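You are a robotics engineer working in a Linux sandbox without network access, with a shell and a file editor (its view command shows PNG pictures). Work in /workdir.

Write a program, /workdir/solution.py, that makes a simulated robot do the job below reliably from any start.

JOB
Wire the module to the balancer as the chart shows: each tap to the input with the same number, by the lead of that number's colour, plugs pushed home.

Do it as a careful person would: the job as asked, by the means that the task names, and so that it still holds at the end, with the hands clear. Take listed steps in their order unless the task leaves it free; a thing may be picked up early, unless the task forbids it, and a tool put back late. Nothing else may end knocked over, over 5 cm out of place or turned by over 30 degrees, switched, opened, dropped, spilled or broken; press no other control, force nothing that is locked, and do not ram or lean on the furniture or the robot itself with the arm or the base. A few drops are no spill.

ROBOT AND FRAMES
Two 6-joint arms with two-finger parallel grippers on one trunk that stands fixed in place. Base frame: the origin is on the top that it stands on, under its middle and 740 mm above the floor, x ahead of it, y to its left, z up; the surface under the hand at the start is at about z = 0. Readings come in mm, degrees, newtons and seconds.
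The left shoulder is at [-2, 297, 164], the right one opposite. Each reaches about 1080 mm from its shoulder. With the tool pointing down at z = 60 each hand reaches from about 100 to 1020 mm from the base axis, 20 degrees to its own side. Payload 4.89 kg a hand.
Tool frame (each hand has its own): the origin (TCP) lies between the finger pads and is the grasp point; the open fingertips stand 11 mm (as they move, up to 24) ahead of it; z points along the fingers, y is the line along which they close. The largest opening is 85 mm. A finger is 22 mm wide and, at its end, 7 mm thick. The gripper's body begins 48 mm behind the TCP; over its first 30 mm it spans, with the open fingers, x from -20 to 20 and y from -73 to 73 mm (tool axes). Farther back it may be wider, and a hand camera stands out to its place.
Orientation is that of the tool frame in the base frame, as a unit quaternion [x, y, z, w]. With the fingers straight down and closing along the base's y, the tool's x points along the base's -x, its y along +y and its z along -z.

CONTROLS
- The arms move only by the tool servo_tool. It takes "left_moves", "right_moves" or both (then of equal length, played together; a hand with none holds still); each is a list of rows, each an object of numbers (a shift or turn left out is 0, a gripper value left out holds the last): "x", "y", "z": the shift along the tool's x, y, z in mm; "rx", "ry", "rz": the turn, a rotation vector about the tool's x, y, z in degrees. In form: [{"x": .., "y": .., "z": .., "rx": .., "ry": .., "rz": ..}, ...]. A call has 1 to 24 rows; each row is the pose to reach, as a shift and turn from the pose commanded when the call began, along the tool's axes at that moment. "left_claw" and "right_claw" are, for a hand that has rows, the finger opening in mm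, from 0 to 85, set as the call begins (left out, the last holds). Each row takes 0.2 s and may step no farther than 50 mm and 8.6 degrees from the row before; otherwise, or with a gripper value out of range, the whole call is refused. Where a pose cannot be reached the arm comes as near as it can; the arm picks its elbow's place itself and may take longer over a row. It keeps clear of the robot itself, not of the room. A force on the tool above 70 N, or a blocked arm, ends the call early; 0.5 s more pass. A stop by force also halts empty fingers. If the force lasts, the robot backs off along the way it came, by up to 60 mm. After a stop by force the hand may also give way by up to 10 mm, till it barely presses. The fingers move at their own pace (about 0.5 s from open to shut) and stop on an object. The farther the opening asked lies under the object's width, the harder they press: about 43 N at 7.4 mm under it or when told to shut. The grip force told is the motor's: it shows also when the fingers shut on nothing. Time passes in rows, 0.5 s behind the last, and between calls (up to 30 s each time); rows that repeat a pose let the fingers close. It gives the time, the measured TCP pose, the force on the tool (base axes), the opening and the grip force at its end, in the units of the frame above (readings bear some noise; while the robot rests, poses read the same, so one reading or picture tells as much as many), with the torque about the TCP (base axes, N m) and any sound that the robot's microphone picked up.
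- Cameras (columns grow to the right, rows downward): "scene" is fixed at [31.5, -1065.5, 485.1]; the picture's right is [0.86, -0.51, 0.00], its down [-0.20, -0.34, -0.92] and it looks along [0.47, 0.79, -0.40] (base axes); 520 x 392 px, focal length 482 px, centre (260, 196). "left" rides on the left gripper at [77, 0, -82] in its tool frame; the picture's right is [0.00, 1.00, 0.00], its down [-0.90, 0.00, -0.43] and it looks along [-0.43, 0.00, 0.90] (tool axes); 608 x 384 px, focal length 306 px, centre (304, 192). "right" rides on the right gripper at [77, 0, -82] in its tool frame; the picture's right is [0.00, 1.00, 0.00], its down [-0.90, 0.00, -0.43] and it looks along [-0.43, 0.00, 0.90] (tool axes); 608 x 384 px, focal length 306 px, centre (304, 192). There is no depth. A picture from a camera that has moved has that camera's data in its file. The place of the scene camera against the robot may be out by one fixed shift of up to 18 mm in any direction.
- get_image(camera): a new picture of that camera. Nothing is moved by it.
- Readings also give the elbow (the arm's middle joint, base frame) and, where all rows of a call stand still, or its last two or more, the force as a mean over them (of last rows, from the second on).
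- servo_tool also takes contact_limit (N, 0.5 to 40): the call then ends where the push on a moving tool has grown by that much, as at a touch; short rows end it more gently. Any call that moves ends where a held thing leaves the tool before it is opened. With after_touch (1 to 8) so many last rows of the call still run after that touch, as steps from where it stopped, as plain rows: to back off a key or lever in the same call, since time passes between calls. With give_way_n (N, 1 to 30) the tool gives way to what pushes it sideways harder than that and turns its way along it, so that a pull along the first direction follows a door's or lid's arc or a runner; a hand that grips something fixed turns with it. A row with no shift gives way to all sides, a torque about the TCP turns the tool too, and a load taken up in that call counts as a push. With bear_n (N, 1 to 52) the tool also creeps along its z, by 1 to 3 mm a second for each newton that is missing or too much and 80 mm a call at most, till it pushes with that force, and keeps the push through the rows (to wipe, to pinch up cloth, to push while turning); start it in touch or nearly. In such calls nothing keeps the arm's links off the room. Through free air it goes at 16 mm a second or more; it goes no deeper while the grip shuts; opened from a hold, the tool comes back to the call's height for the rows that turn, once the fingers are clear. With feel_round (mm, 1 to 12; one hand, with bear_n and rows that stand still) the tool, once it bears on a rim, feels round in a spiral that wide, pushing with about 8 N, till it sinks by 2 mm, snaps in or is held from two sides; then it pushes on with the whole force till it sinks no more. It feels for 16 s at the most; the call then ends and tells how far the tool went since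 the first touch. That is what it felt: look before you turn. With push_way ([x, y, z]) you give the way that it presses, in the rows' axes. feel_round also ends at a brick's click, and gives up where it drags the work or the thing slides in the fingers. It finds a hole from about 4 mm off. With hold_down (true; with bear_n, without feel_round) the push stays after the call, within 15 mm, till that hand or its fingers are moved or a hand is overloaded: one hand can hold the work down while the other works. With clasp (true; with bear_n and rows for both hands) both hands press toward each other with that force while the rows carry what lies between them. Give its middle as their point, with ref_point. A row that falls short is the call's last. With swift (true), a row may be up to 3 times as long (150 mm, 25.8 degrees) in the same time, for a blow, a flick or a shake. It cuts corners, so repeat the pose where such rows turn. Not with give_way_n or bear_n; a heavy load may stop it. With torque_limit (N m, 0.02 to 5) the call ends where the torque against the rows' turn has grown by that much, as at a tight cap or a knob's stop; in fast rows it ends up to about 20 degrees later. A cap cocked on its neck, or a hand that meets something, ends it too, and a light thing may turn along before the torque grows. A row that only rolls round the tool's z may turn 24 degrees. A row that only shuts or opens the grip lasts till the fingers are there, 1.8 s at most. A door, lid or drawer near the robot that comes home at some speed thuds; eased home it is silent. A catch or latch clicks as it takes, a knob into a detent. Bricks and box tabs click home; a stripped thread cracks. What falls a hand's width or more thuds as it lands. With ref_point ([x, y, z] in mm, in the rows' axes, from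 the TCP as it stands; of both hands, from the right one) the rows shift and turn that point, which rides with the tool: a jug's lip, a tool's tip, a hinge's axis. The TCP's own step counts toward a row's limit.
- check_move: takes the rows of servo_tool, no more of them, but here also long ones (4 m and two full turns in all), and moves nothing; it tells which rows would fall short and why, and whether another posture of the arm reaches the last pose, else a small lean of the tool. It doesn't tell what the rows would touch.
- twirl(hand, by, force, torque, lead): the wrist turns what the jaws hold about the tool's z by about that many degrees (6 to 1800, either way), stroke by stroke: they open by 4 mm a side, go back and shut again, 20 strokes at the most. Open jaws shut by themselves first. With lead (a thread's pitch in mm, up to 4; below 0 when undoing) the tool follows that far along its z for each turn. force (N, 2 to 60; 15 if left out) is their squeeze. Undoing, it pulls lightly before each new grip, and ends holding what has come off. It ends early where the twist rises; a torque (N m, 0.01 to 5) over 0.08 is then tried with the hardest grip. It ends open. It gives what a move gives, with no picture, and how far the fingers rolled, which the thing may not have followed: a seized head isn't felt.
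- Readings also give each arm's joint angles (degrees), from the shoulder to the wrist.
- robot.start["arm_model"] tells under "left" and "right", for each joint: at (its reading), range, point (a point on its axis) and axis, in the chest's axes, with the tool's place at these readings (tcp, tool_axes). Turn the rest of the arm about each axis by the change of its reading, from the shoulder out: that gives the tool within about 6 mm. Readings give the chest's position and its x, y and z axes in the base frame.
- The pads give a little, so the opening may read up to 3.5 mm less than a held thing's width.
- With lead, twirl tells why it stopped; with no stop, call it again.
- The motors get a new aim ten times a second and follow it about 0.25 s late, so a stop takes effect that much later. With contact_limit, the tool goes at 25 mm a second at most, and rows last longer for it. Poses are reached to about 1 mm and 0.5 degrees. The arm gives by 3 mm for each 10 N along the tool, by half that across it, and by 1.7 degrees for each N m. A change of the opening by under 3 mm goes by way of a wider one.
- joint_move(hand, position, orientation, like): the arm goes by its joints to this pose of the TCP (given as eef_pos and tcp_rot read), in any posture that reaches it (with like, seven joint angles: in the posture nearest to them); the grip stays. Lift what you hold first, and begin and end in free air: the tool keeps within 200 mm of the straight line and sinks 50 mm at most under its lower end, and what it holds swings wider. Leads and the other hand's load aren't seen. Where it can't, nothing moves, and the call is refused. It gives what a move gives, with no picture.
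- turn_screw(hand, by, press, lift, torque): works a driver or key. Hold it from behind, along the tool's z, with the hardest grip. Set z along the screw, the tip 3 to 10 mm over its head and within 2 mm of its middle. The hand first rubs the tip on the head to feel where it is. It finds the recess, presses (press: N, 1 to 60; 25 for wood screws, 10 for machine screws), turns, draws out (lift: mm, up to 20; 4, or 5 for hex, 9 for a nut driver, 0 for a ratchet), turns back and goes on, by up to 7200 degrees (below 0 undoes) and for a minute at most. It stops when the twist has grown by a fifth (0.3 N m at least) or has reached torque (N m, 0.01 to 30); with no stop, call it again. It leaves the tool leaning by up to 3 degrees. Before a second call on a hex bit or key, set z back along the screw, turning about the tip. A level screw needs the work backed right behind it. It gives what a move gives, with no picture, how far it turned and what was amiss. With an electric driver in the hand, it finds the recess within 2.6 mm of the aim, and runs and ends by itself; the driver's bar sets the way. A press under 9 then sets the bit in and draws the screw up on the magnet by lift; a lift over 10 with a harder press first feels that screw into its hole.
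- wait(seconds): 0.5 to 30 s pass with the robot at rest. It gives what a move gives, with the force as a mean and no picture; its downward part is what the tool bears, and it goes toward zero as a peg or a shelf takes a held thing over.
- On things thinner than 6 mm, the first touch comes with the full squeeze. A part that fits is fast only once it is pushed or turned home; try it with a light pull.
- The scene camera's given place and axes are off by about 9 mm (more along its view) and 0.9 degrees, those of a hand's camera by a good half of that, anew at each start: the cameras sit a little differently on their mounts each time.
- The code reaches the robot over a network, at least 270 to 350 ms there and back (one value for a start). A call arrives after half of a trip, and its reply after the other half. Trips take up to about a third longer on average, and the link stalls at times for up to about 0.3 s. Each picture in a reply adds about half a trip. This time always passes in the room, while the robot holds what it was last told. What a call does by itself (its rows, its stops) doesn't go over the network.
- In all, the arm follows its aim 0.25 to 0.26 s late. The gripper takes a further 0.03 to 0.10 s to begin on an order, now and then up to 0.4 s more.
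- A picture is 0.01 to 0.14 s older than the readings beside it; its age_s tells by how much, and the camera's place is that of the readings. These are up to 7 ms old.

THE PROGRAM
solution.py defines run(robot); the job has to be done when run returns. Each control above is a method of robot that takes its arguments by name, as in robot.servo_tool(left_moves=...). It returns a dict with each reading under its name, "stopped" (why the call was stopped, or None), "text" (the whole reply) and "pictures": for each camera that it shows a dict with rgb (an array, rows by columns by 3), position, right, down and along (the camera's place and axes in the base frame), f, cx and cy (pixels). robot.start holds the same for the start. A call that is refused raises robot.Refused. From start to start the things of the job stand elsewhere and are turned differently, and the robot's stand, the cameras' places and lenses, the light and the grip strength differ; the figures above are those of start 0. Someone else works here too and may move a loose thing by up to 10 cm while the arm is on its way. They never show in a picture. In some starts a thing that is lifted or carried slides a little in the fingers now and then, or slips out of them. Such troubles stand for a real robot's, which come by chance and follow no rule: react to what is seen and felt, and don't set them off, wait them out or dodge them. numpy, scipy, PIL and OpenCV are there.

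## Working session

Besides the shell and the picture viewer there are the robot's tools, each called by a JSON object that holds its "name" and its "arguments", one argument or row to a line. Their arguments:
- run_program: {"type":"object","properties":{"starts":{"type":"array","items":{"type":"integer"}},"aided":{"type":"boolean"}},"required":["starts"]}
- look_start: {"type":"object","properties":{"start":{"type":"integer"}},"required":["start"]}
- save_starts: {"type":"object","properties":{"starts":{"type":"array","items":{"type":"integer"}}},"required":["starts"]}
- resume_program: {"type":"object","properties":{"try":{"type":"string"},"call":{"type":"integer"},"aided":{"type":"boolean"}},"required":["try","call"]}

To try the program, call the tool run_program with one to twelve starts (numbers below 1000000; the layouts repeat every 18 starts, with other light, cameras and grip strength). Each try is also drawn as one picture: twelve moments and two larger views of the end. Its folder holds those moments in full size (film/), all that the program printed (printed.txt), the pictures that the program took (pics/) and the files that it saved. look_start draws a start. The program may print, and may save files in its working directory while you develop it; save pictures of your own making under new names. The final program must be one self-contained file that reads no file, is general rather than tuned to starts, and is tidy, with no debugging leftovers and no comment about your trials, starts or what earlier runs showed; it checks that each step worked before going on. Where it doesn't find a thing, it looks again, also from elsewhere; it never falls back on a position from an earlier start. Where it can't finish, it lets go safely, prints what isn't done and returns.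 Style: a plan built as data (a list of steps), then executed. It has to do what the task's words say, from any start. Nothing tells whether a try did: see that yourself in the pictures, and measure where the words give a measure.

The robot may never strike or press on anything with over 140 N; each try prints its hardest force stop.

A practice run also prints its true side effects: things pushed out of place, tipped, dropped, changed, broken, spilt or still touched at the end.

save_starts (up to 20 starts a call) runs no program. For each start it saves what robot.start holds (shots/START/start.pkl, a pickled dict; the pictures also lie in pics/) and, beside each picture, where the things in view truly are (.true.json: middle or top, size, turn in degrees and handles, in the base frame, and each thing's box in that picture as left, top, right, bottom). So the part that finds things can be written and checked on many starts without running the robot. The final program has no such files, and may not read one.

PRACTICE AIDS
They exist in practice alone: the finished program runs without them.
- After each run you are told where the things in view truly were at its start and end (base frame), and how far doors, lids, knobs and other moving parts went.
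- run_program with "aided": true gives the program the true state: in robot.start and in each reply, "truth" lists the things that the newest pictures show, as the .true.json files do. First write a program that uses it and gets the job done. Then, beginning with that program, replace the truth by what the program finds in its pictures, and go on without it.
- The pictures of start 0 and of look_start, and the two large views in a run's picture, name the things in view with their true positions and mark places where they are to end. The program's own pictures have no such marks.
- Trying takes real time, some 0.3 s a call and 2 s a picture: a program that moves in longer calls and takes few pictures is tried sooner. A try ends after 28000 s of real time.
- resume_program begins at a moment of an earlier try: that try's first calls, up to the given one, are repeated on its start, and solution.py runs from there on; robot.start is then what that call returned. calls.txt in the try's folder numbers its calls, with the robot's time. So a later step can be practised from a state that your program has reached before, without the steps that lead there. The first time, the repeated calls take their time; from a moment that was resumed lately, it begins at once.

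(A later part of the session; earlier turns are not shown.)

```bash
cd /workdir && wc -l src/*.py && cat src/p8*.py
```

```text
   286 src/p1_body.py
   257 src/p2_rig.py
   174 src/p3_view.py
   107 src/p4_paint.py
   314 src/p5_bench.py
   181 src/p6_plug.py
   197 src/p7_grasp.py
   469 src/p8_hands.py
   339 src/p9_job.py
  2324 total


# ---------------------------------------------------------------- handling

PUSH_LIMIT, HOVER, RELEASE, WELCOME = 22.0, 66.0, 20.5, 30.0
HOME_WITHIN, INSERT_TRIES = 1.0, 5
SEAT_YAWS = (55, 40, 20, 0, -20, -40, -55, 75, 90, 105, 125, 145, 165, 180, -165, -145, -125)
PULL_LENGTH, HARDEST_PULL = 50.0, 40.0
Seat = namedtuple("Seat", "cost yaw winding")
Tug = namedtuple("Tug", "way twist swung")


def mountings(T, kind, strip, tug):
    """Ways to swing a plug whose lead is pinched in the strip round the end of its boot, till it is in line with the tug.

    It may roll between the fingers.  Gives costs and paths, as if it did not roll; the cheapest first."""
    root, boot, hinge, ways = carry(T, BOOT_END), T[:3, 0], np.eye(3)[1 if kind == "sides" else 2], []
    goal = carry(strip.T, np.clip(carry(inverse(strip.T), root), [-14, -80, 6], [14, 80, 99]))
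    axis, angle = np.cross(boot, -tug.way), max(np.degrees(np.arccos(-boot @ tug.way)) - 10, 0)
    for twist, rolled in itertools.product(range(-90, 91, 45), (0, 0.25, 0.5, 0.75, 1, 1.25)):
        roll = -rolled * angle * (unit(axis) @ T[:3, :3] @ hinge)
        shares = [(k / 7 * (1 + 0.12 * rolled), 0) for k in range(1, 8)] + [(1, k / 4) for k in range(1, 5)]
        stops = [pose(goal, turn(axis, part * angle) @ turn(boot, share * twist)) @ pose(-root) @ T
                 @ pose(axes=turn(hinge, part * roll)) for part, share in shares]
        path = [T for A, B in itertools.pairwise([T] + stops) for T in straight(A, B, 3)]
        ways.append((0.03 * abs(abs(twist) - tug.twist) + 0.06 * abs(roll), np.array(path)))
    return sorted(ways, key=lambda way: way[0])


class Hold:
    """A plug in a hand.  It keeps count of how far the plug's turns wind its lead round it, for a lead
    that is wound by over half a turn gets under the plug and keeps it from going home."""

    def __init__(self, hand, kind, tool, T, course):
        self.hand, self.kind, self.tool, self.course = hand, kind, tool, course
        self.grip = inverse(tool) @ T
        if kind in PINCHED:
            middle, pin = PINCHED[kind].mean(axis=0), self.grip[:3, 2]
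            boot = np.cross([0, np.sign(self.grip[1, 1]), 0], pin) if kind == "top" else self.grip[:3, 0]
            squared = frame(pin * [1, 0, 1], boot)
            self.grip = pose(carry(self.grip, middle) * [1, 0, 1] - squared @ middle, squared)

    def hang(self):
        """How much lead there is between the fingers and the plug."""
        return distance(self.grip[:3, 3], UP * TIP) if self.kind == "lead" else 0.0

    def winding(self, tools):
        """The winding in degrees with the hand at these poses; at 0 the boot points to the lead's far end."""
        (far_end, start, bend), first, plugs = self.course, self.tool @ self.grip, tools @ self.grip
        swing = wrist_yaw(self.hand, tools) - wrist_yaw(self.hand, self.tool)
        turned = swing + wrapped(heading(plugs) - heading(first) - swing)
        circled = wrapped(bearing(far_end - plugs[..., :3, 3]) - bearing(far_end - first[:3, 3]))
        return bend + wrapped(heading(first) - start) + turned - circled

    def passed(self, tool, taking):
        """The other hand's hold once it has taken the plug over; the poses are of this hand and of that."""
        T = tool @ self.grip
        course = Course(self.course.far_end, heading(T), self.winding(tool)[0])
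        return Hold(OTHER[self.hand], "top", taking, T, course)

    def best_seat(self, seats, shunned=()):
        """Of these yaws and tool poses, the one with the lead little wound and the boot turned away from empty sockets."""
        yaws, windings = seats[0], self.winding(seats[1])
        costs = np.minimum(np.abs(yaws - SEAT_YAWS[0]), 90) / 18 + 2 * (yaws < -10) + np.maximum(np.abs(windings) - 100, 0) / 12
        costs += sum(12 * (np.abs(windings - winding) < 65) for winding in shunned)
        return min(map(Seat, costs, yaws, windings))

    def passing_cost(self, tool, grip, seats):
        """What it costs to seat the plug if the other hand takes it over with this grip."""
        return self.passed(tool, tool @ self.grip @ grip).best_seat(seats).cost + 2.0 * (grip[0, 0] > 0)

    def offers(self, headings, slopes):
        """Axes of the plug that show its back to the other hand."""
        upright = frame(UP, self.grip[2, :3]).T
        return [frame(turn(UP, 90 * SIDE[self.hand] + by) @ turn([0, 1, 0], slope) @ [1, 0, 0], -UP) @ upright
                for by in headings for slope in slopes]

    def fitting(self, takers, spare):
        """Those of the other hand's grips that leave this much room between the two hands."""
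        giving, T = posture(self.hand, self.tool, 22), self.tool @ self.grip
        return [(grip, seats) for grip, seats in takers
                if hands_gap(giving, posture(OTHER[self.hand], T @ grip, WELCOME))[0] > spare]


class Handler:
    """Takes, passes, carries and seats one plug at a time."""

    def __init__(self, rig, bench):
        self.rig, self.bench = rig, bench
        self.hold = self.colour = None

    # -------- taking and letting go

    def plug(self):
        return self.rig.at[self.hold.hand] @ self.hold.grip

    def shut(self, hand, kind):
        """Close the fingers; on a plug's back lightly first, to feel for a lead in between.  True if the width is right."""
        rig, (low, high) = self.rig, WIDTHS[kind]
        if kind == "top" and (rig.claw(hand, high) > high + 1.2 or rig.squeeze[hand] > 10):
            return False
        return low < rig.claw(hand, SHUT_TO.get(kind, 0)) < high

    def holds(self):
        low, high = WIDTHS[self.hold.kind]
        return max(low - 0.5, 0.5) < self.rig.opening[self.hold.hand] < high + 1

    def check_hold(self):
        if not self.holds():
            raise Trouble(f"the plug slipped in the {self.hold.hand} hand")

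    def nudge(self, by, step=STEP_MM, **options):
        hand = self.hold.hand
        return self.rig.line(hand, shifted(self.rig.aim[hand], by), step, **options)

    def approach(self, hand, goal, slack):
        """Move in along the fingers, gently.  False if something was in the way."""
        rig = self.rig
        if rig.settle(hand, backed(goal, 16), 0.8, 7):
            for _ in range(2):
                short = (goal[:3, 3] - rig.at[hand][:3, 3]) @ goal[:3, 2]
                if short < 0.6 or not rig.line(hand, backed(rig.aim[hand], -short), 3.5, contact_limit=6):
                    break
        return distance(rig.at[hand][:3, 3], goal[:3, 3]) < slack

    def withdraw(self, hand, opening, by=55):
        self.rig.claw(hand, opening)
        self.rig.line(hand, backed(self.rig.aim[hand], by), 25)

    def seize(self, grasp, T, colour, course, anchor):
        """Close the fingers on the plug; anchor is where the other end of its lead is held fast, if it is."""
        rig, hand = self.rig, grasp.hand
        rig.park(OTHER[hand], [grasp.T, backed(grasp.T, 48)])
        rig.travel(hand, backed(grasp.T, 48), grasp.opening)
        slack = {"pin": 3.5, "top": max(carry(inverse(T) @ grasp.T, UP * TIP)[2] + BODY[2] - 12, 4)}.get(grasp.kind, 6)
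        if not any(self.approach(hand, shifted(grasp.T, by * T[:3, 2]), slack) for by in (0, 2.5)[:1 + (grasp.kind == "pin")]):
            self.withdraw(hand, grasp.opening)
            raise Trouble("the fingers met something on the way in")
        tool = rig.at[hand]
        if not self.shut(hand, grasp.kind):
            width = rig.opening[hand]
            self.withdraw(hand, max(grasp.opening, width + 5))
            raise Trouble(f"the fingers shut to {width} mm")
        self.hold, self.colour = Hold(hand, grasp.kind, tool, T, course), colour
        hang = self.hold.hang()
        rig.loads[hand] = Load(np.clip(hang, 25, 60), anchor, LEASH - 0.5 * hang)

    def lift(self):
        pin = self.plug()[:3, 2]
        risen = self.nudge(32 * (-pin if pin[2] < -0.9 and self.hold.kind == "top" else UP), 8, contact_limit=PUSH_LIMIT)
        self.check_hold()
        if not risen and self.rig.stopped:
            raise Trouble("the plug does not come up")

    def carry_to(self, goal):
        self.rig.travel(self.hold.hand, goal)
        self.check_hold()

    def measure(self, views):
        """Find anew how the plug sits in the fingers."""
        hold = self.hold
        grip, quality = fit_held(views, self.colour, self.rig.at[hold.hand], hold.grip, hold.kind)
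        if quality < 0.2 and hold.kind == "pin":
            raise Trouble("the plug is not seen in the hand")
        moved = distance(carry(grip, UP * PIN_TIP), carry(hold.grip, UP * PIN_TIP))
        if quality > (0.38 if moved > 9 and hold.kind == "top" else 0.1):
            hold.grip = grip

    def let_go(self, opening):
        hold, self.hold = self.hold, None
        del self.rig.loads[hold.hand]
        self.withdraw(hold.hand, max(opening, OPENINGS.get(hold.kind, 0)))

    def put_down(self, place, toward):
        """Lay the held plug on the mat at this place, with its lead running toward that point if the arm allows."""
        rig, hold = self.rig, self.hold
        hand, grip, hang, axes = hold.hand, hold.grip, hold.hang(), rig.aim[hold.hand][:3, :3]
        if hold.kind == "top":
            axes = turn(np.cross(UP, self.plug()[:3, 0]) @ axes[:, 1] * axes[:, 1], 35) @ axes
        elif hold.kind in FACES:
            axes = turn(np.cross(axes[:, 2], -UP), np.degrees(np.arccos(-axes[2, 2]))) @ axes
        opening = OPENINGS.get(hold.kind, 25)
        points = np.vstack([finger_points(opening)] + [carry(grip, OUTLINE)] * (hold.kind != "lead"))
        height = 3 + 5 * (hold.kind == "lead") - (points @ axes[2]).min()
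        options = []
        for yaw in range(-150, 181, 30):
            turned = turn(UP, yaw) @ axes
            run = unit(turned @ (UP * TIP - grip[:3, 3] if hang else grip[:3, 0]) * [1, 1, 0])
            tool = pose((place - turned @ grip[:3, 3]) * [1, 1, 0] + UP * height, turned)
            above = shifted(tool, UP * max(70, hang + 20) - run * max(hang - 45, 0))
            if rig.gap(hand, [tool, above], opening, 2).min() > 0:
                cost = 0.003 * abs(yaw) + 0.008 * abs(hold.winding(tool)[0]) - run @ unit((toward - place) * [1, 1, 0])
                options.append((cost, tool, above))
        for _, tool, above in sorted(options, key=lambda option: option[0]):
            with contextlib.suppress(NoWay):
                rig.park(OTHER[hand], [tool, above])
                self.carry_to(above)
                rig.line(hand, tool, 5, contact_limit=6)
                return self.let_go(25)
        raise NoWay("there is no way to lay the plug down")

    def give_up(self):
        """Lower whatever is held till it rests on something, and let it go."""
        rig, hand = self.rig, self.hold.hand
        if rig.opening[hand] > 0.5:
            other = rig.standing(OTHER[hand])
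            way = [shifted(rig.aim[hand], UP * -by) for by in range(0, 300, 5)]
            way = list(itertools.takewhile(lambda T: rig.gap(hand, T, 25, 6, other)[0] > 0, way))
            if way:
                rig.play({hand: way}, contact_limit=5)
        self.let_go(25)

    # -------- plugs that are stuck

    def tow(self, stuck, side):
        """Walk the held plug outward, so that the lead drags its other plug from where it is stuck into the open."""
        x, y = self.bench.rows["balancer"][:2]
        places = np.mgrid[-100:451:50, 250:701:50, 110:111].reshape(3, -1).T * [1, side, 1] + [x, y, 0]
        dragged = places + unit(stuck - places) * np.minimum(np.linalg.norm(stuck - places, axis=1), LEASH)[:, None]
        order = np.argsort(np.linalg.norm(dragged - [x + 95, y + side * 280, 0], axis=1))
        for place, yaw in itertools.product(places[order[:40]], (0, -45, 45)):
            with contextlib.suppress(NoWay):
                return self.carry_to(pose(place, turn(UP, yaw) @ self.rig.aim[self.hold.hand][:3, :3]))

    def mounting(self, hand, kind, grip, ways):
        """Of these ways to swing a plug, the first that the hand can follow with this grip: its cost and the hand's poses."""
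        def clear(poses):
            gaps = [self.rig.gap(hand, moved, OPENINGS[kind], -1) for moved in (poses, poses @ pose([0, 0, -50]))]
            return (np.minimum(*gaps) > 0) & (poses[:, 2, 2] < -0.4)

        ends = np.array([poses[-1] for _, poses in ways]) @ inverse(grip)
        for k in np.flatnonzero(clear(ends) & clear(pose(UP * PULL_LENGTH) @ ends))[:8]:
            path = ways[k][1] @ inverse(grip)
            if clear(path[2::2]).all():
                return ways[k][0], list(path)
        return 30.0, []

    def comes_up(self, way, limit):
        """Whether the held plug can be lifted with less than this force; if not it is put back."""
        rig, hand = self.rig, self.hold.hand
        start = rig.aim[hand]
        risen = self.nudge(way * PULL_LENGTH, 2.2, contact_limit=limit) and np.linalg.norm(rig.force[hand]) < 7
        if self.holds() and not risen:
            rig.line(hand, start, 10)
        return risen and self.holds()

    def work_free(self, strip, tug):
        """Draw the held plug's lead out of the strip that pinches it."""
        rig, hold = self.rig, self.hold
        if tug.swung:
            ways = mountings(rig.aim[hold.hand] @ hold.grip, hold.kind, strip, tug)
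            path = self.mounting(hold.hand, hold.kind, hold.grip, ways)[1]
            rig.play({hold.hand: [rig.aim[hold.hand]] + path}, contact_limit=30)
        return self.holds() and self.comes_up(tug.way, HARDEST_PULL)

    # -------- passing from hand to hand

    def seats(self, hand, grip, socket):
        """The yaws at which this hand can seat a plug that it holds like this, and its poses there; or None."""
        yaws = np.array([yaw for yaw in SEAT_YAWS if self.bench.boot_has_room(socket, yaw)])
        tools = np.array([self.bench.seated(socket, yaw) for yaw in yaws]) @ inverse(grip)
        clear = np.all([self.rig.gap(hand, pose(UP * by) @ tools, RELEASE, 1) > 0 for by in (0, HOVER)], axis=0)
        return (yaws[clear], tools[clear]) if clear.any() else None

    def takers(self, hand, socket):
        """The grips from behind (tool in the plug's frame) with which this hand can seat the plug, with their seats."""
        ways = [(grip, self.seats(hand, inverse(grip), socket)) for grip in top_grips()]
        return [(grip, seats) for grip, seats in ways if seats is not None]

    def prospect(self, hold, socket, takers):
        """What it would cost to seat a plug from this hold; None if it would have to be laid down first."""
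        if hold.kind == "top":
            seats = self.seats(hold.hand, hold.grip, socket)
            return seats and hold.best_seat(seats).cost
        takers = hold.fitting(takers, 2) if hold.kind == "pin" else []
        if not takers:
            return None
        place = (hold.tool[:3, 3] + self.bench.seated(socket)[:3, 3]) / 2 * [1, 1, 0] + UP * 185
        tools = np.array([pose(place, axes) for axes in hold.offers((-30, 30), (45,))]) @ inverse(hold.grip)
        return min([hold.passing_cost(tool, *taker) for tool in tools[solve_arm(hold.hand, tools)[1] > 0]
                    for taker in takers], default=5.0)

    def meetings(self, socket):
        """Poses of the plug in the air at which the other hand can take it over, and its grips; the best first."""
        rig, hold = self.rig, self.hold
        giver, taker, anchor = hold.hand, OTHER[hold.hand], rig.loads[hold.hand].anchor
        target, here = self.bench.seated(socket)[:3, 3], self.plug()[:3, 3]
        places = np.mgrid[20:171:75, -300:301:60, 140:231:45].reshape(3, -1).T + self.bench.rows["balancer"] * [1, 1, 0]
        cost = np.linalg.norm(places - here, axis=1) + np.linalg.norm(places - target, axis=1) + 0.6 * places[:, 2]
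        cost += 2 * np.maximum((places[:, 1] - target[1]) * np.sign(target[1] - here[1]), 0)
        usable = np.min([space.gap(places) for space in rig.loose], axis=0) > 55
        if anchor is not None:
            usable &= np.linalg.norm(places - anchor, axis=1) < LEASH - 45
        found, takers = [], hold.fitting(self.takers(taker, socket), 0)
        offers, wrist = hold.offers(range(-60, 61, 20), (35, 45, 55)), rig.standing(giver).joints[0, 5]
        for k in [k for k in np.argsort(cost) if usable[k] and takers]:
            poses = np.array([pose(places[k], axes) for axes in offers])
            tools = poses @ inverse(hold.grip)
            giving, leaving = posture(giver, tools, 22), rig.gap(giver, tools @ pose([0, 0, -70]), 22)
            gaps = np.minimum(rig.gap(giver, tools, 22, 15), leaving)
            costs = cost[k] + 0.2 * np.abs(giving.joints[:, 5] - wrist) + 100 * np.abs(poses[:, 2, 2] + 0.707)
            for grip, seats in takers:
                room = np.min([gaps] + [rig.gap(taker, poses @ backed(grip, by), WELCOME, 15, giving) for by in (0, 75)], axis=0)
                options = [(costs[n] - 8 * min(room[n], 12) + 40 * hold.passing_cost(tools[n], grip, seats), poses[n], grip)
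                           for n in np.flatnonzero(room > 0)]
                found += sorted(options, key=lambda option: option[0])[:1]
            if len(found) >= 12:
                break
        return [option[1:] for option in sorted(found, key=lambda option: option[0])]

    def hand_over(self, socket):
        """Pass the plug, held by its pin, to the other hand, which takes it from behind."""
        tried = []
        for _ in range(6):
            for meeting, grip in self.meetings(socket):
                if all(distance(meeting[:3, 3], place) > 1 for place in tried):
                    tried.append(meeting[:3, 3])
                    with contextlib.suppress(NoWay):
                        self.carry_to(meeting @ inverse(self.hold.grip))
                        return self.receive(socket, grip)
                    break
        raise Trouble("the plug could not be handed over")

    def receive(self, socket, grip):
        rig, bench, hold = self.rig, self.bench, self.hold
        giver, taker = hold.hand, OTHER[hold.hand]
        views, takers, giving = [bench.look(giver)], self.takers(taker, socket), rig.standing(giver)
        for _ in range(3):
            standby = backed(self.plug() @ grip, 70)
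            rig.travel(taker, standby, WELCOME)
            views.append(bench.look(taker))
            self.measure(views)
            T = self.plug()
            grips = [(hold.passing_cost(rig.at[giver], way, seats) + 0.03 * angle_between(T @ way, standby), way)
                     for way, seats in takers
                     if rig.gap(taker, [T @ backed(way, by) for by in (0, 35, 70)], WELCOME, 5, giving).min() > -3]
            if not grips:
                raise NoWay("the other hand cannot reach the plug")
            grip = min(grips, key=lambda option: option[0])[1]
            if angle_between(T @ grip, standby) < 20:
                break
        else:
            rig.travel(taker, backed(T @ grip, 70), WELCOME)
        rig.line(taker, backed(T @ grip, 40), 20)
        for shallower in (0, 9):
            reached = self.approach(taker, backed(T @ grip, shallower), 5)
            taken = hold.passed(rig.at[giver], rig.at[taker])
            if reached and self.shut(taker, "top"):
                break
            rig.claw(taker, WELCOME)
        else:
            self.withdraw(taker, WELCOME, 70)
            self.check_hold()
            raise NoWay("the other hand did not get hold of the plug")
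        self.hold, rig.loads[taker] = taken, rig.loads.pop(giver)
        self.withdraw(giver, 22, 70)
        self.check_hold()

    # -------- seating

    def height(self, home):
        return self.plug()[2, 3] - home[2, 3]

    def over(self, home, height):
        """The tool pose that holds the plug at this height above its home."""
        return shifted(home @ inverse(self.hold.grip), UP * height)

    def inspect(self, socket):
        """Measure the grip, with the hand's own camera and from the side.  Gives the row of sockets as seen, or None."""
        bench, hand, T = self.bench, self.hold.hand, self.plug()
        views = [bench.look(hand)]
        with contextlib.suppress(Trouble):
            views.append(bench.near_look(OTHER[hand], carry(T, [0, 0, 25]),
                                         lambda ways: 80 * np.minimum(np.abs(ways @ T[:3, 1]), 0.78), 200.0))
        rows = [bench.row_seen(view, socket.box) for view in views]
        row = next((row for row in rows if row is not None), None)
        for view, own in zip(views, rows):
            if own is not None:
                view.move(bench.seated(socket, 0, row)[:3, 3] - bench.seated(socket, 0, own)[:3, 3])
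        self.measure(views)
        if socket.box == "module":
            bench.follow_module(views)
        return row

    def gauge(self, socket, home):
        """Come in low over the box's edge, so that the lead trails behind, and touch the box with the pin to learn
        just how far that stands out.  False if the plug is held up."""
        rig, hold, front = self.rig, self.hold, self.bench.seated(socket)[:3, 0]
        crowded = Socket(socket.box, socket.number + (1 if socket.number < 4 else -1)) in self.bench.plugged
        stops = [rig.aim[hold.hand], shifted(self.over(home, PIN_LENGTH + 9 + 14 * crowded), 42 * front),
                 shifted(self.over(home, PIN_LENGTH + 5), 10 * front)]
        if rig.gap(hold.hand, stops[1], RELEASE, 1)[0] < 0:
            del stops[1]
        if rig.gap(hold.hand, stops[1:] + [self.over(home, 0)], RELEASE, -9, rig.standing(OTHER[hold.hand])).min() < 0:
            rig.park(OTHER[hold.hand], stops[1:] + [self.over(home, 0)])
        if not rig.play({hold.hand: [T for A, B in itertools.pairwise(stops) for T in straight(A, B)]}, contact_limit=CARRY_LIMIT):
            return False
        self.nudge(UP * -11, 1.5, contact_limit=5)
        error = self.height(home) - PIN_LENGTH
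        if rig.stopped and -3 < error < 4:
            hold.grip = inverse(rig.at[hold.hand]) @ shifted(self.plug(), UP * -error)
        self.nudge(UP * 4)
        return True

    def push_in(self, home):
        """Lower the pin into the socket and push; if it binds, let the plug right itself and push again."""
        rig, hand = self.rig, self.hold.hand
        if not rig.settle(hand, self.over(home, PIN_LENGTH + 3), 0.55, CARRY_LIMIT):
            return
        self.nudge(UP * -10.5, 2, contact_limit=6)
        if self.height(home) > PIN_LENGTH - 4:
            self.nudge(UP * 2)
            rig.play({hand: [rig.aim[hand]] * 2}, bear_n=16, feel_round=4, push_way=list(-rig.aim[hand][2, :3]))
        if self.height(home) < PIN_LENGTH - 4:
            self.nudge(UP * -(self.height(home) + 10), 3, contact_limit=PUSH_LIMIT)
        if 4.6 < self.height(home) < 9:
            rig.claw(hand, 17.5)
            if not self.shut(hand, "top"):
                self.let_go(RELEASE)
                raise Trouble("a lead has got between the fingers")
            self.nudge(UP * -(self.height(home) + 10), 3, contact_limit=PUSH_LIMIT)
        self.check_hold()

    def insert(self, socket):
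        """Carry the plug, held from behind, to its socket and push it home.  If a lead gets under it, it is
        drawn out and tried at another yaw; in the end it is left standing in the socket as far as it goes."""
        rig, bench, hold, shunned = self.rig, self.bench, self.hold, []
        for tries_left in range(INSERT_TRIES)[::-1]:
            seats = self.seats(hold.hand, hold.grip, socket)
            if seats is None:
                raise Trouble(f"the {hold.hand} hand cannot reach the socket")
            seat = hold.best_seat(seats, shunned)
            home = bench.seated(socket, seat.yaw)
            rig.park(OTHER[hold.hand], [self.over(home, 0), self.over(home, 80)])
            hovers = [shifted(self.over(home, HOVER), ahead * bench.seated(socket)[:3, 0]) for ahead in (40, 0)]
            self.carry_to(hovers[int(rig.gap(hold.hand, hovers[0], RELEASE)[0] < 0)])
            expected, home = home, bench.seated(socket, seat.yaw, self.inspect(socket))
            if distance(home[:3, 3], expected[:3, 3]) > 20:
                continue
            if self.gauge(socket, home):
                self.push_in(home)
            if HOME_WITHIN < self.height(home) < 5:
                shunned.append(seat.winding)
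            if self.height(home) < (HOME_WITHIN if tries_left else 9):
                return self.let_go(RELEASE)
            self.nudge(UP * (HOVER - self.height(home)), 6)
            self.check_hold()
        raise Trouble("the plug does not go in")

    def press(self, socket):
        """Push on the back of the plug in this socket with shut fingers.  Gives its height above its home.

        If it seems to stand high, its edges are tried too, for a lead may lie across its back."""
        rig, home = self.rig, self.bench.seated(socket)
        for hand, side in itertools.product(hands_for(home[:3, 3]), (-1, 1)):
            tool = reaching(carry(home, -UP * BODY[2]), -UP, side * home[:3, 0], 0)
            if rig.gap(hand, [tool, backed(tool, 40)], 0, 1).min() > 0:
                rig.park(OTHER[hand], [tool, backed(tool, 40)])
                rig.travel(hand, backed(tool, 40), 0)
                heights = []
                for x, y in ((0, 0), (13, 0), (-13, 0), (0, 8.5), (0, -8.5)):
                    rig.settle(hand, tool @ pose([x, y, -18]), 1.2, PUSH_LIMIT)
                    rig.line(hand, tool @ pose([x, y, 11]), 3, contact_limit=PUSH_LIMIT)
                    heights.append(rig.at[hand][2, 3] - tool[2, 3])
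                    done = heights[0] < HOME_WITHIN or abs(heights[-1]) < HOME_WITHIN or y < 0
                    rig.line(hand, tool @ pose([x, y, -50 if done else -18]), 25)
                    if done:
                        return min(heights, key=abs)
        raise Trouble("no hand can press the plug")
```

```bash
cd /workdir && cat src/p9*.py
```

```text
# ---------------------------------------------------------------- the job

ORDER = (1, 2, 3, 4, 8, 7, 6, 5)
TUGS_BY_ROUND, PATIENCE = (8, 16, 24, 24, 24), 5400
# Each tug on a pinched lead: its lean out of the strip, the plug's twist, and whether the plug is first swung into line.
TUGS = ((0, 0, True), (-2, 0, True), (-2, 0, False), (0, 0, True), (-2, 0, True), (0, 90, True), (1, 0, True), (-1, 0, True))
Step = namedtuple("Step", "title action arguments tries")
Find = namedtuple("Find", "point socket mate anchor")


class Lead:
    """One lead: its sockets, its colour, and what has been tried on it."""

    def __init__(self, number, colour):
        self.sockets, self.colour = [Socket(box, number) for box in SOCKET_TOP], colour
        self.side = 1 if number < 4 else -1
        self.failures, self.places, self.hints = [], [], []
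        self.stuck, self.pinched, self.pinched_at, self.tugs, self.relaid = None, False, None, 0, 0

    def next_tug(self, strip, point):
        """How to pull next on its plug at this point, if it is pinched in the strip."""
        lean, twist, swung = TUGS[self.tugs % len(TUGS)]
        return Tug(unit(UP + lean * np.sign(carry(inverse(strip.T), point)[0]) * strip.T[:3, 0]), twist, swung)

    def setbacks(self, point):
        """The tool poses that have failed on the plug at this point."""
        return [tool for place, tool in self.failures if distance(place, point) < 25]

    def repeats(self, point, grasp):
        """How often much the same grasp has failed on the plug at this point."""
        return sum(distance(grasp.T[:3, 3], tool[:3, 3]) < 10 and angle_between(grasp.T, tool) < 20
                   for tool in self.setbacks(point))


class Job:
    def __init__(self, robot):
        self.rig = Rig(robot)
        self.bench = Bench(self.rig)
        self.handler = Handler(self.rig, self.bench)
        self.leads, self.views, self.verified = [], [], set()

    def find_boxes(self):
        if not self.bench.tables:
            self.bench.find_boxes()

    def read_chart(self):
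        if not self.bench.tables:
            raise Trouble("the boxes have not been found")
        if not self.leads:
            self.leads = [Lead(number, colour) for number, colour in enumerate(self.bench.read_chart())]

    def open_sockets(self, lead):
        return [socket for socket in lead.sockets if socket not in self.bench.plugged]

    def place(self, socket):
        return self.bench.seated(socket)[:3, 3]

    def loose(self, point):
        return all(distance(point, self.place(socket)) > 18 for socket in self.bench.plugged)

    def standing(self, point, slack):
        """Whether a plug with its middle here stands in a hole or a socket."""
        holes = np.vstack([self.bench.holes()] + [self.bench.sockets(box) for box in SOCKET_TOP])
        return np.linalg.norm(holes + UP * BODY[2] - point, axis=1).min() < slack

    def surveys(self, lead):
        """Sets of pictures in which the lead's plugs may show: first its side of the bench, then farther afield."""
        bench, (x, y) = self.bench, self.bench.rows["balancer"][:2]
        for side, eyes in ((lead.side, [(70, 260, 0), (260, 260, 8)]), (lead.side, [(90, 60, 0), (250, 60, 5), (-20, 100, -12)]),
                           (lead.side, [(-10, 330, -15), (130, 470, 0), (300, 420, 15)]), (-lead.side, [(70, 260, 0), (260, 260, 8)])):
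            poses = [looking(np.array([x + ahead, y + side * aside, 390]), lean) for ahead, aside, lean in eyes]
            for hand in HANDS[::side]:
                self.rig.park(OTHER[hand], poses)
                self.views = bench.try_looks(hand, poses)
                if self.views:
                    yield self.views
                    break

    def candidates(self, lead, views):
        """Places where a loose plug of this lead seems to be, the one to take first at the front."""
        bench, sockets = self.bench, self.open_sockets(lead)
        points = lead.hints + bench.standing_spots(views, lead.colour)
        points += [spot for spot, _ in bench.spots(views, lead.colour)
                   if self.loose(spot) and all(distance(spot, point) > 35 for point in points)]
        if len(sockets) == 1:
            anchor = self.place(next(socket for socket in lead.sockets if socket not in sockets))
            return [Find(point, sockets[0], anchor, anchor) for point in points if distance(point, anchor) < LEASH + 70][:4]
        options = []
        for rank, point in enumerate(points[:4]):
            other = points[0 if rank else min(1, len(points) - 1)]
            mate = None if other is point else other
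            anchor = mate if self.standing(other, 14) else None
            cramped = min(thing.gap(point) for thing in bench.things()[:2]) < 60 or self.strip_beside(point) is not None
            cost = 400 * len(lead.setbacks(point)) + 1000 * (rank > 1) - 150 * self.standing(point, 14) - 200 * cramped
            cost -= 300 * (rank < len(lead.hints))
            pulls = [max(distance(other, self.place(socket)) - 270, 0) * (1 if anchor is None else 5)
                     + 0.3 * abs(point[0] - self.place(socket)[0]) - 1000 * (distance(point, self.place(socket)) < 14)
                     for socket in sockets]
            options.append((cost + min(pulls), Find(point, sockets[np.argmin(pulls)], mate, anchor)))
        return [find for _, find in sorted(options, key=lambda option: option[0])]

    def study(self, lead, point):
        """Look closely at a place.  Gives the pose of the lead's plug there and the pictures, or None."""
        bench, views, standing = self.bench, [], self.standing(point, 1)
        for count in range(1, 6):
            views.append(bench.close_look(point, views))
            if count > 1 and not standing:
                spots = [spot for spot, _ in bench.spots(views, lead.colour, 2)
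                         if distance(spot[:2], point[:2]) < 60 and self.loose(spot)]
                if not spots and count > 2:
                    return None
                point = spots[0] if spots else point
            if count > 2:
                holes = np.vstack([bench.holes()] + [self.place(socket) - UP * BODY[2] for socket in self.open_sockets(lead)])
                fit = fit_plug(views, lead.colour, point, bench.things(), bench.strips(), holes)
                quality = fit.quality + 0.28 * (self.standing(fit.T[:3, 3], 4) and fit.T[2, 2] < -0.95)
                if quality < 0.4 or not self.loose(fit.T[:3, 3]):
                    return None
                if quality > 0.5 and (fit.lead > 0.025 or count == 5):
                    return fit.T, views
        return None

    def finds(self, lead):
        """Places worth a close look, survey after survey; a plug that is known to be stuck comes last."""
        seen, stuck = [], []
        for count, views in enumerate(self.surveys(lead)):
            if count == 0:
                self.bench.follow_module(views)
            for find in self.candidates(lead, views):
                if all(distance(find.point, point) > 20 for point in seen):
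                    seen.append(find.point)
                    if lead.stuck is not None and distance(find.point, lead.stuck) < 40:
                        stuck.append(find)
                    else:
                        yield find
        yield from stuck

    def locate(self, lead):
        """Find a loose plug of the lead.  Gives its pose, the close pictures of it, and what was found from afar."""
        for find in self.finds(lead):
            with contextlib.suppress(Trouble):
                found = self.study(lead, find.point)
                if found is not None:
                    return *found, find
        self.call_for_tow(lead, np.mean([self.place(socket) for socket in lead.sockets], axis=0) * [1, 1, 0])
        raise Trouble("no loose plug of it was found")

    def call_for_tow(self, lead, point):
        """Have the lead's other plug taken next, out of its socket if need be, to drag this one into the open."""
        lead.stuck = point
        for socket in lead.sockets:
            if self.bench.plugged.pop(socket, None):
                lead.hints = [self.place(socket)]

    def choose(self, lead, T, views, find):
        """The best grasp, the lead's course, and whether the plug can go to the socket without being laid down."""
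        handler, point, best = self.handler, T[:3, 3], (-np.inf, None, None, False)
        in_reach = find.anchor is None or distance(find.anchor, self.place(find.socket) + UP * 70) < LEASH
        takers = {hand: handler.takers(OTHER[hand], find.socket) for hand in HANDS}
        for reach, leaning, most in ((60, False, 80), (120, True, 300)):
            points, own = clutter(views, T, lead.colour, reach)
            course = lead_course(T, points[own], find.mate)
            for grasp in rank_grasps(self.rig, T, grasp_options(T, points[own], leaning), points, own, most):
                if grasp.merit <= best[0]:
                    break
                hold = Hold(grasp.hand, grasp.kind, grasp.T, T, course)
                seating = handler.prospect(hold, find.socket, takers[grasp.hand]) if in_reach else None
                if seating is None:
                    cost = 9 * (grasp.kind in PINCHED) + 3.5 * lead.relaid
                else:
                    cost = 0.7 * min(seating, 9) + 3 * len(lead.setbacks(point))
                option = (grasp.merit - cost - 5 * lead.repeats(point, grasp), grasp, course, seating is not None)
                best = max(best, option, key=lambda option: option[0])
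            if best[0] > -11:
                break
        return best[1:]

    @contextlib.contextmanager
    def attempt(self, lead, point, grasp):
        """If what follows goes wrong, note the grasp as a failure and lay the plug down if it is still held."""
        try:
            yield
        except Trouble:
            lead.failures.append((point, grasp.T))
            if self.handler.hold is not None and self.handler.holds():
                with contextlib.suppress(Trouble):
                    self.lay_down(lead, point)
            raise

    def connect(self, lead, T, views, find):
        """Take a loose plug of the lead and seat it or, if it lies badly, lay it down in a better place."""
        handler, point = self.handler, T[:3, 3]
        grasp, course, direct = self.choose(lead, T, views, find)
        if grasp is None or len(lead.setbacks(point)) % 4 == 3:
            lead.failures.append((point, T))
            if grasp is None or not lead.pinched:
                self.call_for_tow(lead, point)
            raise Trouble("its plug cannot be taken where it lies")
        towing = lead.stuck is not None and distance(lead.stuck, point) > 40 and len(self.open_sockets(lead)) == 2
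        with self.attempt(lead, point, grasp):
            handler.seize(grasp, T, lead.colour, course, None if towing else find.anchor)
            handler.lift()
            if towing:
                handler.tow(lead.stuck, lead.side)
            lead.stuck = None
            lead.relaid = 0 if direct else lead.relaid + 1
            if not direct:
                return self.lay_down(lead, point)
            if grasp.kind == "pin":
                handler.hand_over(find.socket)
            handler.insert(find.socket)
            self.bench.plugged[find.socket], lead.pinched = lead.colour, False

    def lay_down(self, lead, origin):
        handler, hand = self.handler, self.handler.hold.hand
        load = self.rig.loads[hand]
        for place in self.bench.free_places(self.views, lead.colour, origin, load, hand, lead.places + [origin]):
            with contextlib.suppress(NoWay):
                handler.put_down(place, origin if load.anchor is None else load.anchor)
                lead.places.append(place)
                lead.hints = [place + UP * 4]
                return
        raise Trouble("there is no place to lay the plug down")

    def strip_beside(self, point, within=18):
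        """The strip on or against which a plug with its middle here lies, if any."""
        strip = min(self.bench.strips(), key=lambda strip: strip.gap(point))
        return strip if strip.gap(point) < within and not self.standing(point, 5) else None

    def pinched_pose(self, lead, T):
        """The plug's pose with its boot in a strip, if it seems to point there or the plug has not come away; or None."""
        strip, suspect = self.strip_beside(T[:3, 3], 18 + 12 * lead.pinched), lead.pinched or lead.setbacks(T[:3, 3])
        if strip is not None:
            for within, roll in itertools.product((1, 12)[:1 + lead.pinched], LOOK_ALIKE_TURNS[:4 if suspect else 1]):
                if strip.gap(carry(T @ roll, BOOT_END)) < within:
                    return T @ roll
        return None

    def freeing_grasp(self, lead, T, strip, tug, points, own):
        """The firmest grasp with which the plug can be swung up onto the strip, or None."""
        best, ways = (-np.inf, None), {kind: mountings(T, kind, strip, tug) for kind in FACES}
        for grasp in rank_grasps(self.rig, T, freeing_options(T), points, own)[:120]:
            merit = grasp.merit - 5 * lead.repeats(T[:3, 3], grasp)
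            if not tug.swung:
                best = max(best, (merit, grasp), key=lambda option: option[0])
            elif merit - ways[grasp.kind][0][0] > best[0] + 0.5:
                merit -= self.handler.mounting(grasp.hand, grasp.kind, inverse(grasp.T) @ T, ways[grasp.kind])[0]
                best = max(best, (merit, grasp), key=lambda option: option[0])
        return best[1]

    def free(self, lead, T, views, find):
        """Try to work a pinched lead loose, and lay its plug down."""
        handler, point = self.handler, T[:3, 3]
        strip, (points, own) = self.strip_beside(point, np.inf), clutter(views, T, lead.colour, 60)
        tug = lead.next_tug(strip, lead.pinched_at)
        grasp = self.freeing_grasp(lead, T, strip, tug, points, own)
        lead.tugs += 1
        if grasp is None:
            return self.connect(lead, T, views, find)
        with self.attempt(lead, point, grasp):
            handler.seize(grasp, T, lead.colour, lead_course(T, points[own], find.mate), find.anchor)
            if handler.comes_up(UP, 7) or handler.holds() and handler.work_free(strip, tug):
                lead.pinched = False
                return self.lay_down(lead, point)
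            handler.let_go(25)
            lead.failures.append((point, grasp.T))

    def wire(self, number, most_tugs):
        """Seat both plugs of a lead; if it is pinched in a strip, give up for now after so many tugs in all."""
        if not self.leads:
            raise Trouble("the chart has not been read")
        lead = self.leads[number - 1]
        for _ in range(10):
            if not self.open_sockets(lead) or lead.pinched and lead.tugs >= most_tugs or self.rig.time > PATIENCE:
                return
            T, views, find = self.locate(lead)
            self.verified = {socket for socket in self.verified if abs(socket.number - number + 1) > 1}
            pinched = self.pinched_pose(lead, T)
            if pinched is None:
                lead.hints = []
                self.connect(lead, T, views, find)
            else:
                lead.pinched_at = lead.pinched_at if lead.pinched else T[:3, 3]
                lead.pinched, lead.hints = True, [T[:3, 3]]
                self.free(lead, pinched, views, find)
        if self.open_sockets(lead):
            raise Trouble("its plug does not come to lie well")

    def check(self):
        """Press on the seated plugs; one that is missing or not home counts as loose again."""
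        sockets = sorted(set(self.bench.plugged) - self.verified)
        if sockets:
            self.bench.find_module_again()
        for socket in sockets:
            height = self.handler.press(socket)
            if -3.5 < height < HOME_WITHIN:
                self.verified.add(socket)
            else:
                del self.bench.plugged[socket]
                self.leads[socket.number].hints += [self.place(socket)] * bool(height > 0)

    def retire(self):
        for hand in HANDS:
            self.rig.travel(hand, PARKING[hand][0], 85)

    def undone(self):
        if not self.leads:
            return ["all of the wiring"]
        return [f"{lead.colour} lead to the {socket.box}" for lead in self.leads for socket in self.open_sockets(lead)]

    def execute(self, step):
        for _ in range(step.tries):
            try:
                return step.action(self, *step.arguments)
            except Trouble as trouble:
                print(f"{step.title}: {trouble}")
                if self.handler.hold is not None:
                    with contextlib.suppress(Trouble):
                        self.handler.give_up()


def plan(most_tugs):
    """One round of the job.  The leads go in from the ends inward, so that none lies over an empty socket."""
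    return ([Step("find the boxes", Job.find_boxes, (), 2), Step("read the chart", Job.read_chart, (), 2)]
            + [Step(f"wire lead {number}", Job.wire, (number, most_tugs), 8) for number in ORDER]
            + [Step("press every plug home", Job.check, (), 2), Step("clear the hands", Job.retire, (), 3)])


def run(robot):
    job = Job(robot)
    for most_tugs in TUGS_BY_ROUND:
        for step in plan(most_tugs):
            job.execute(step)
        if not job.undone():
            print("All eight leads are wired.")
            return
    print("Not done:", ", ".join(job.undone()))
```

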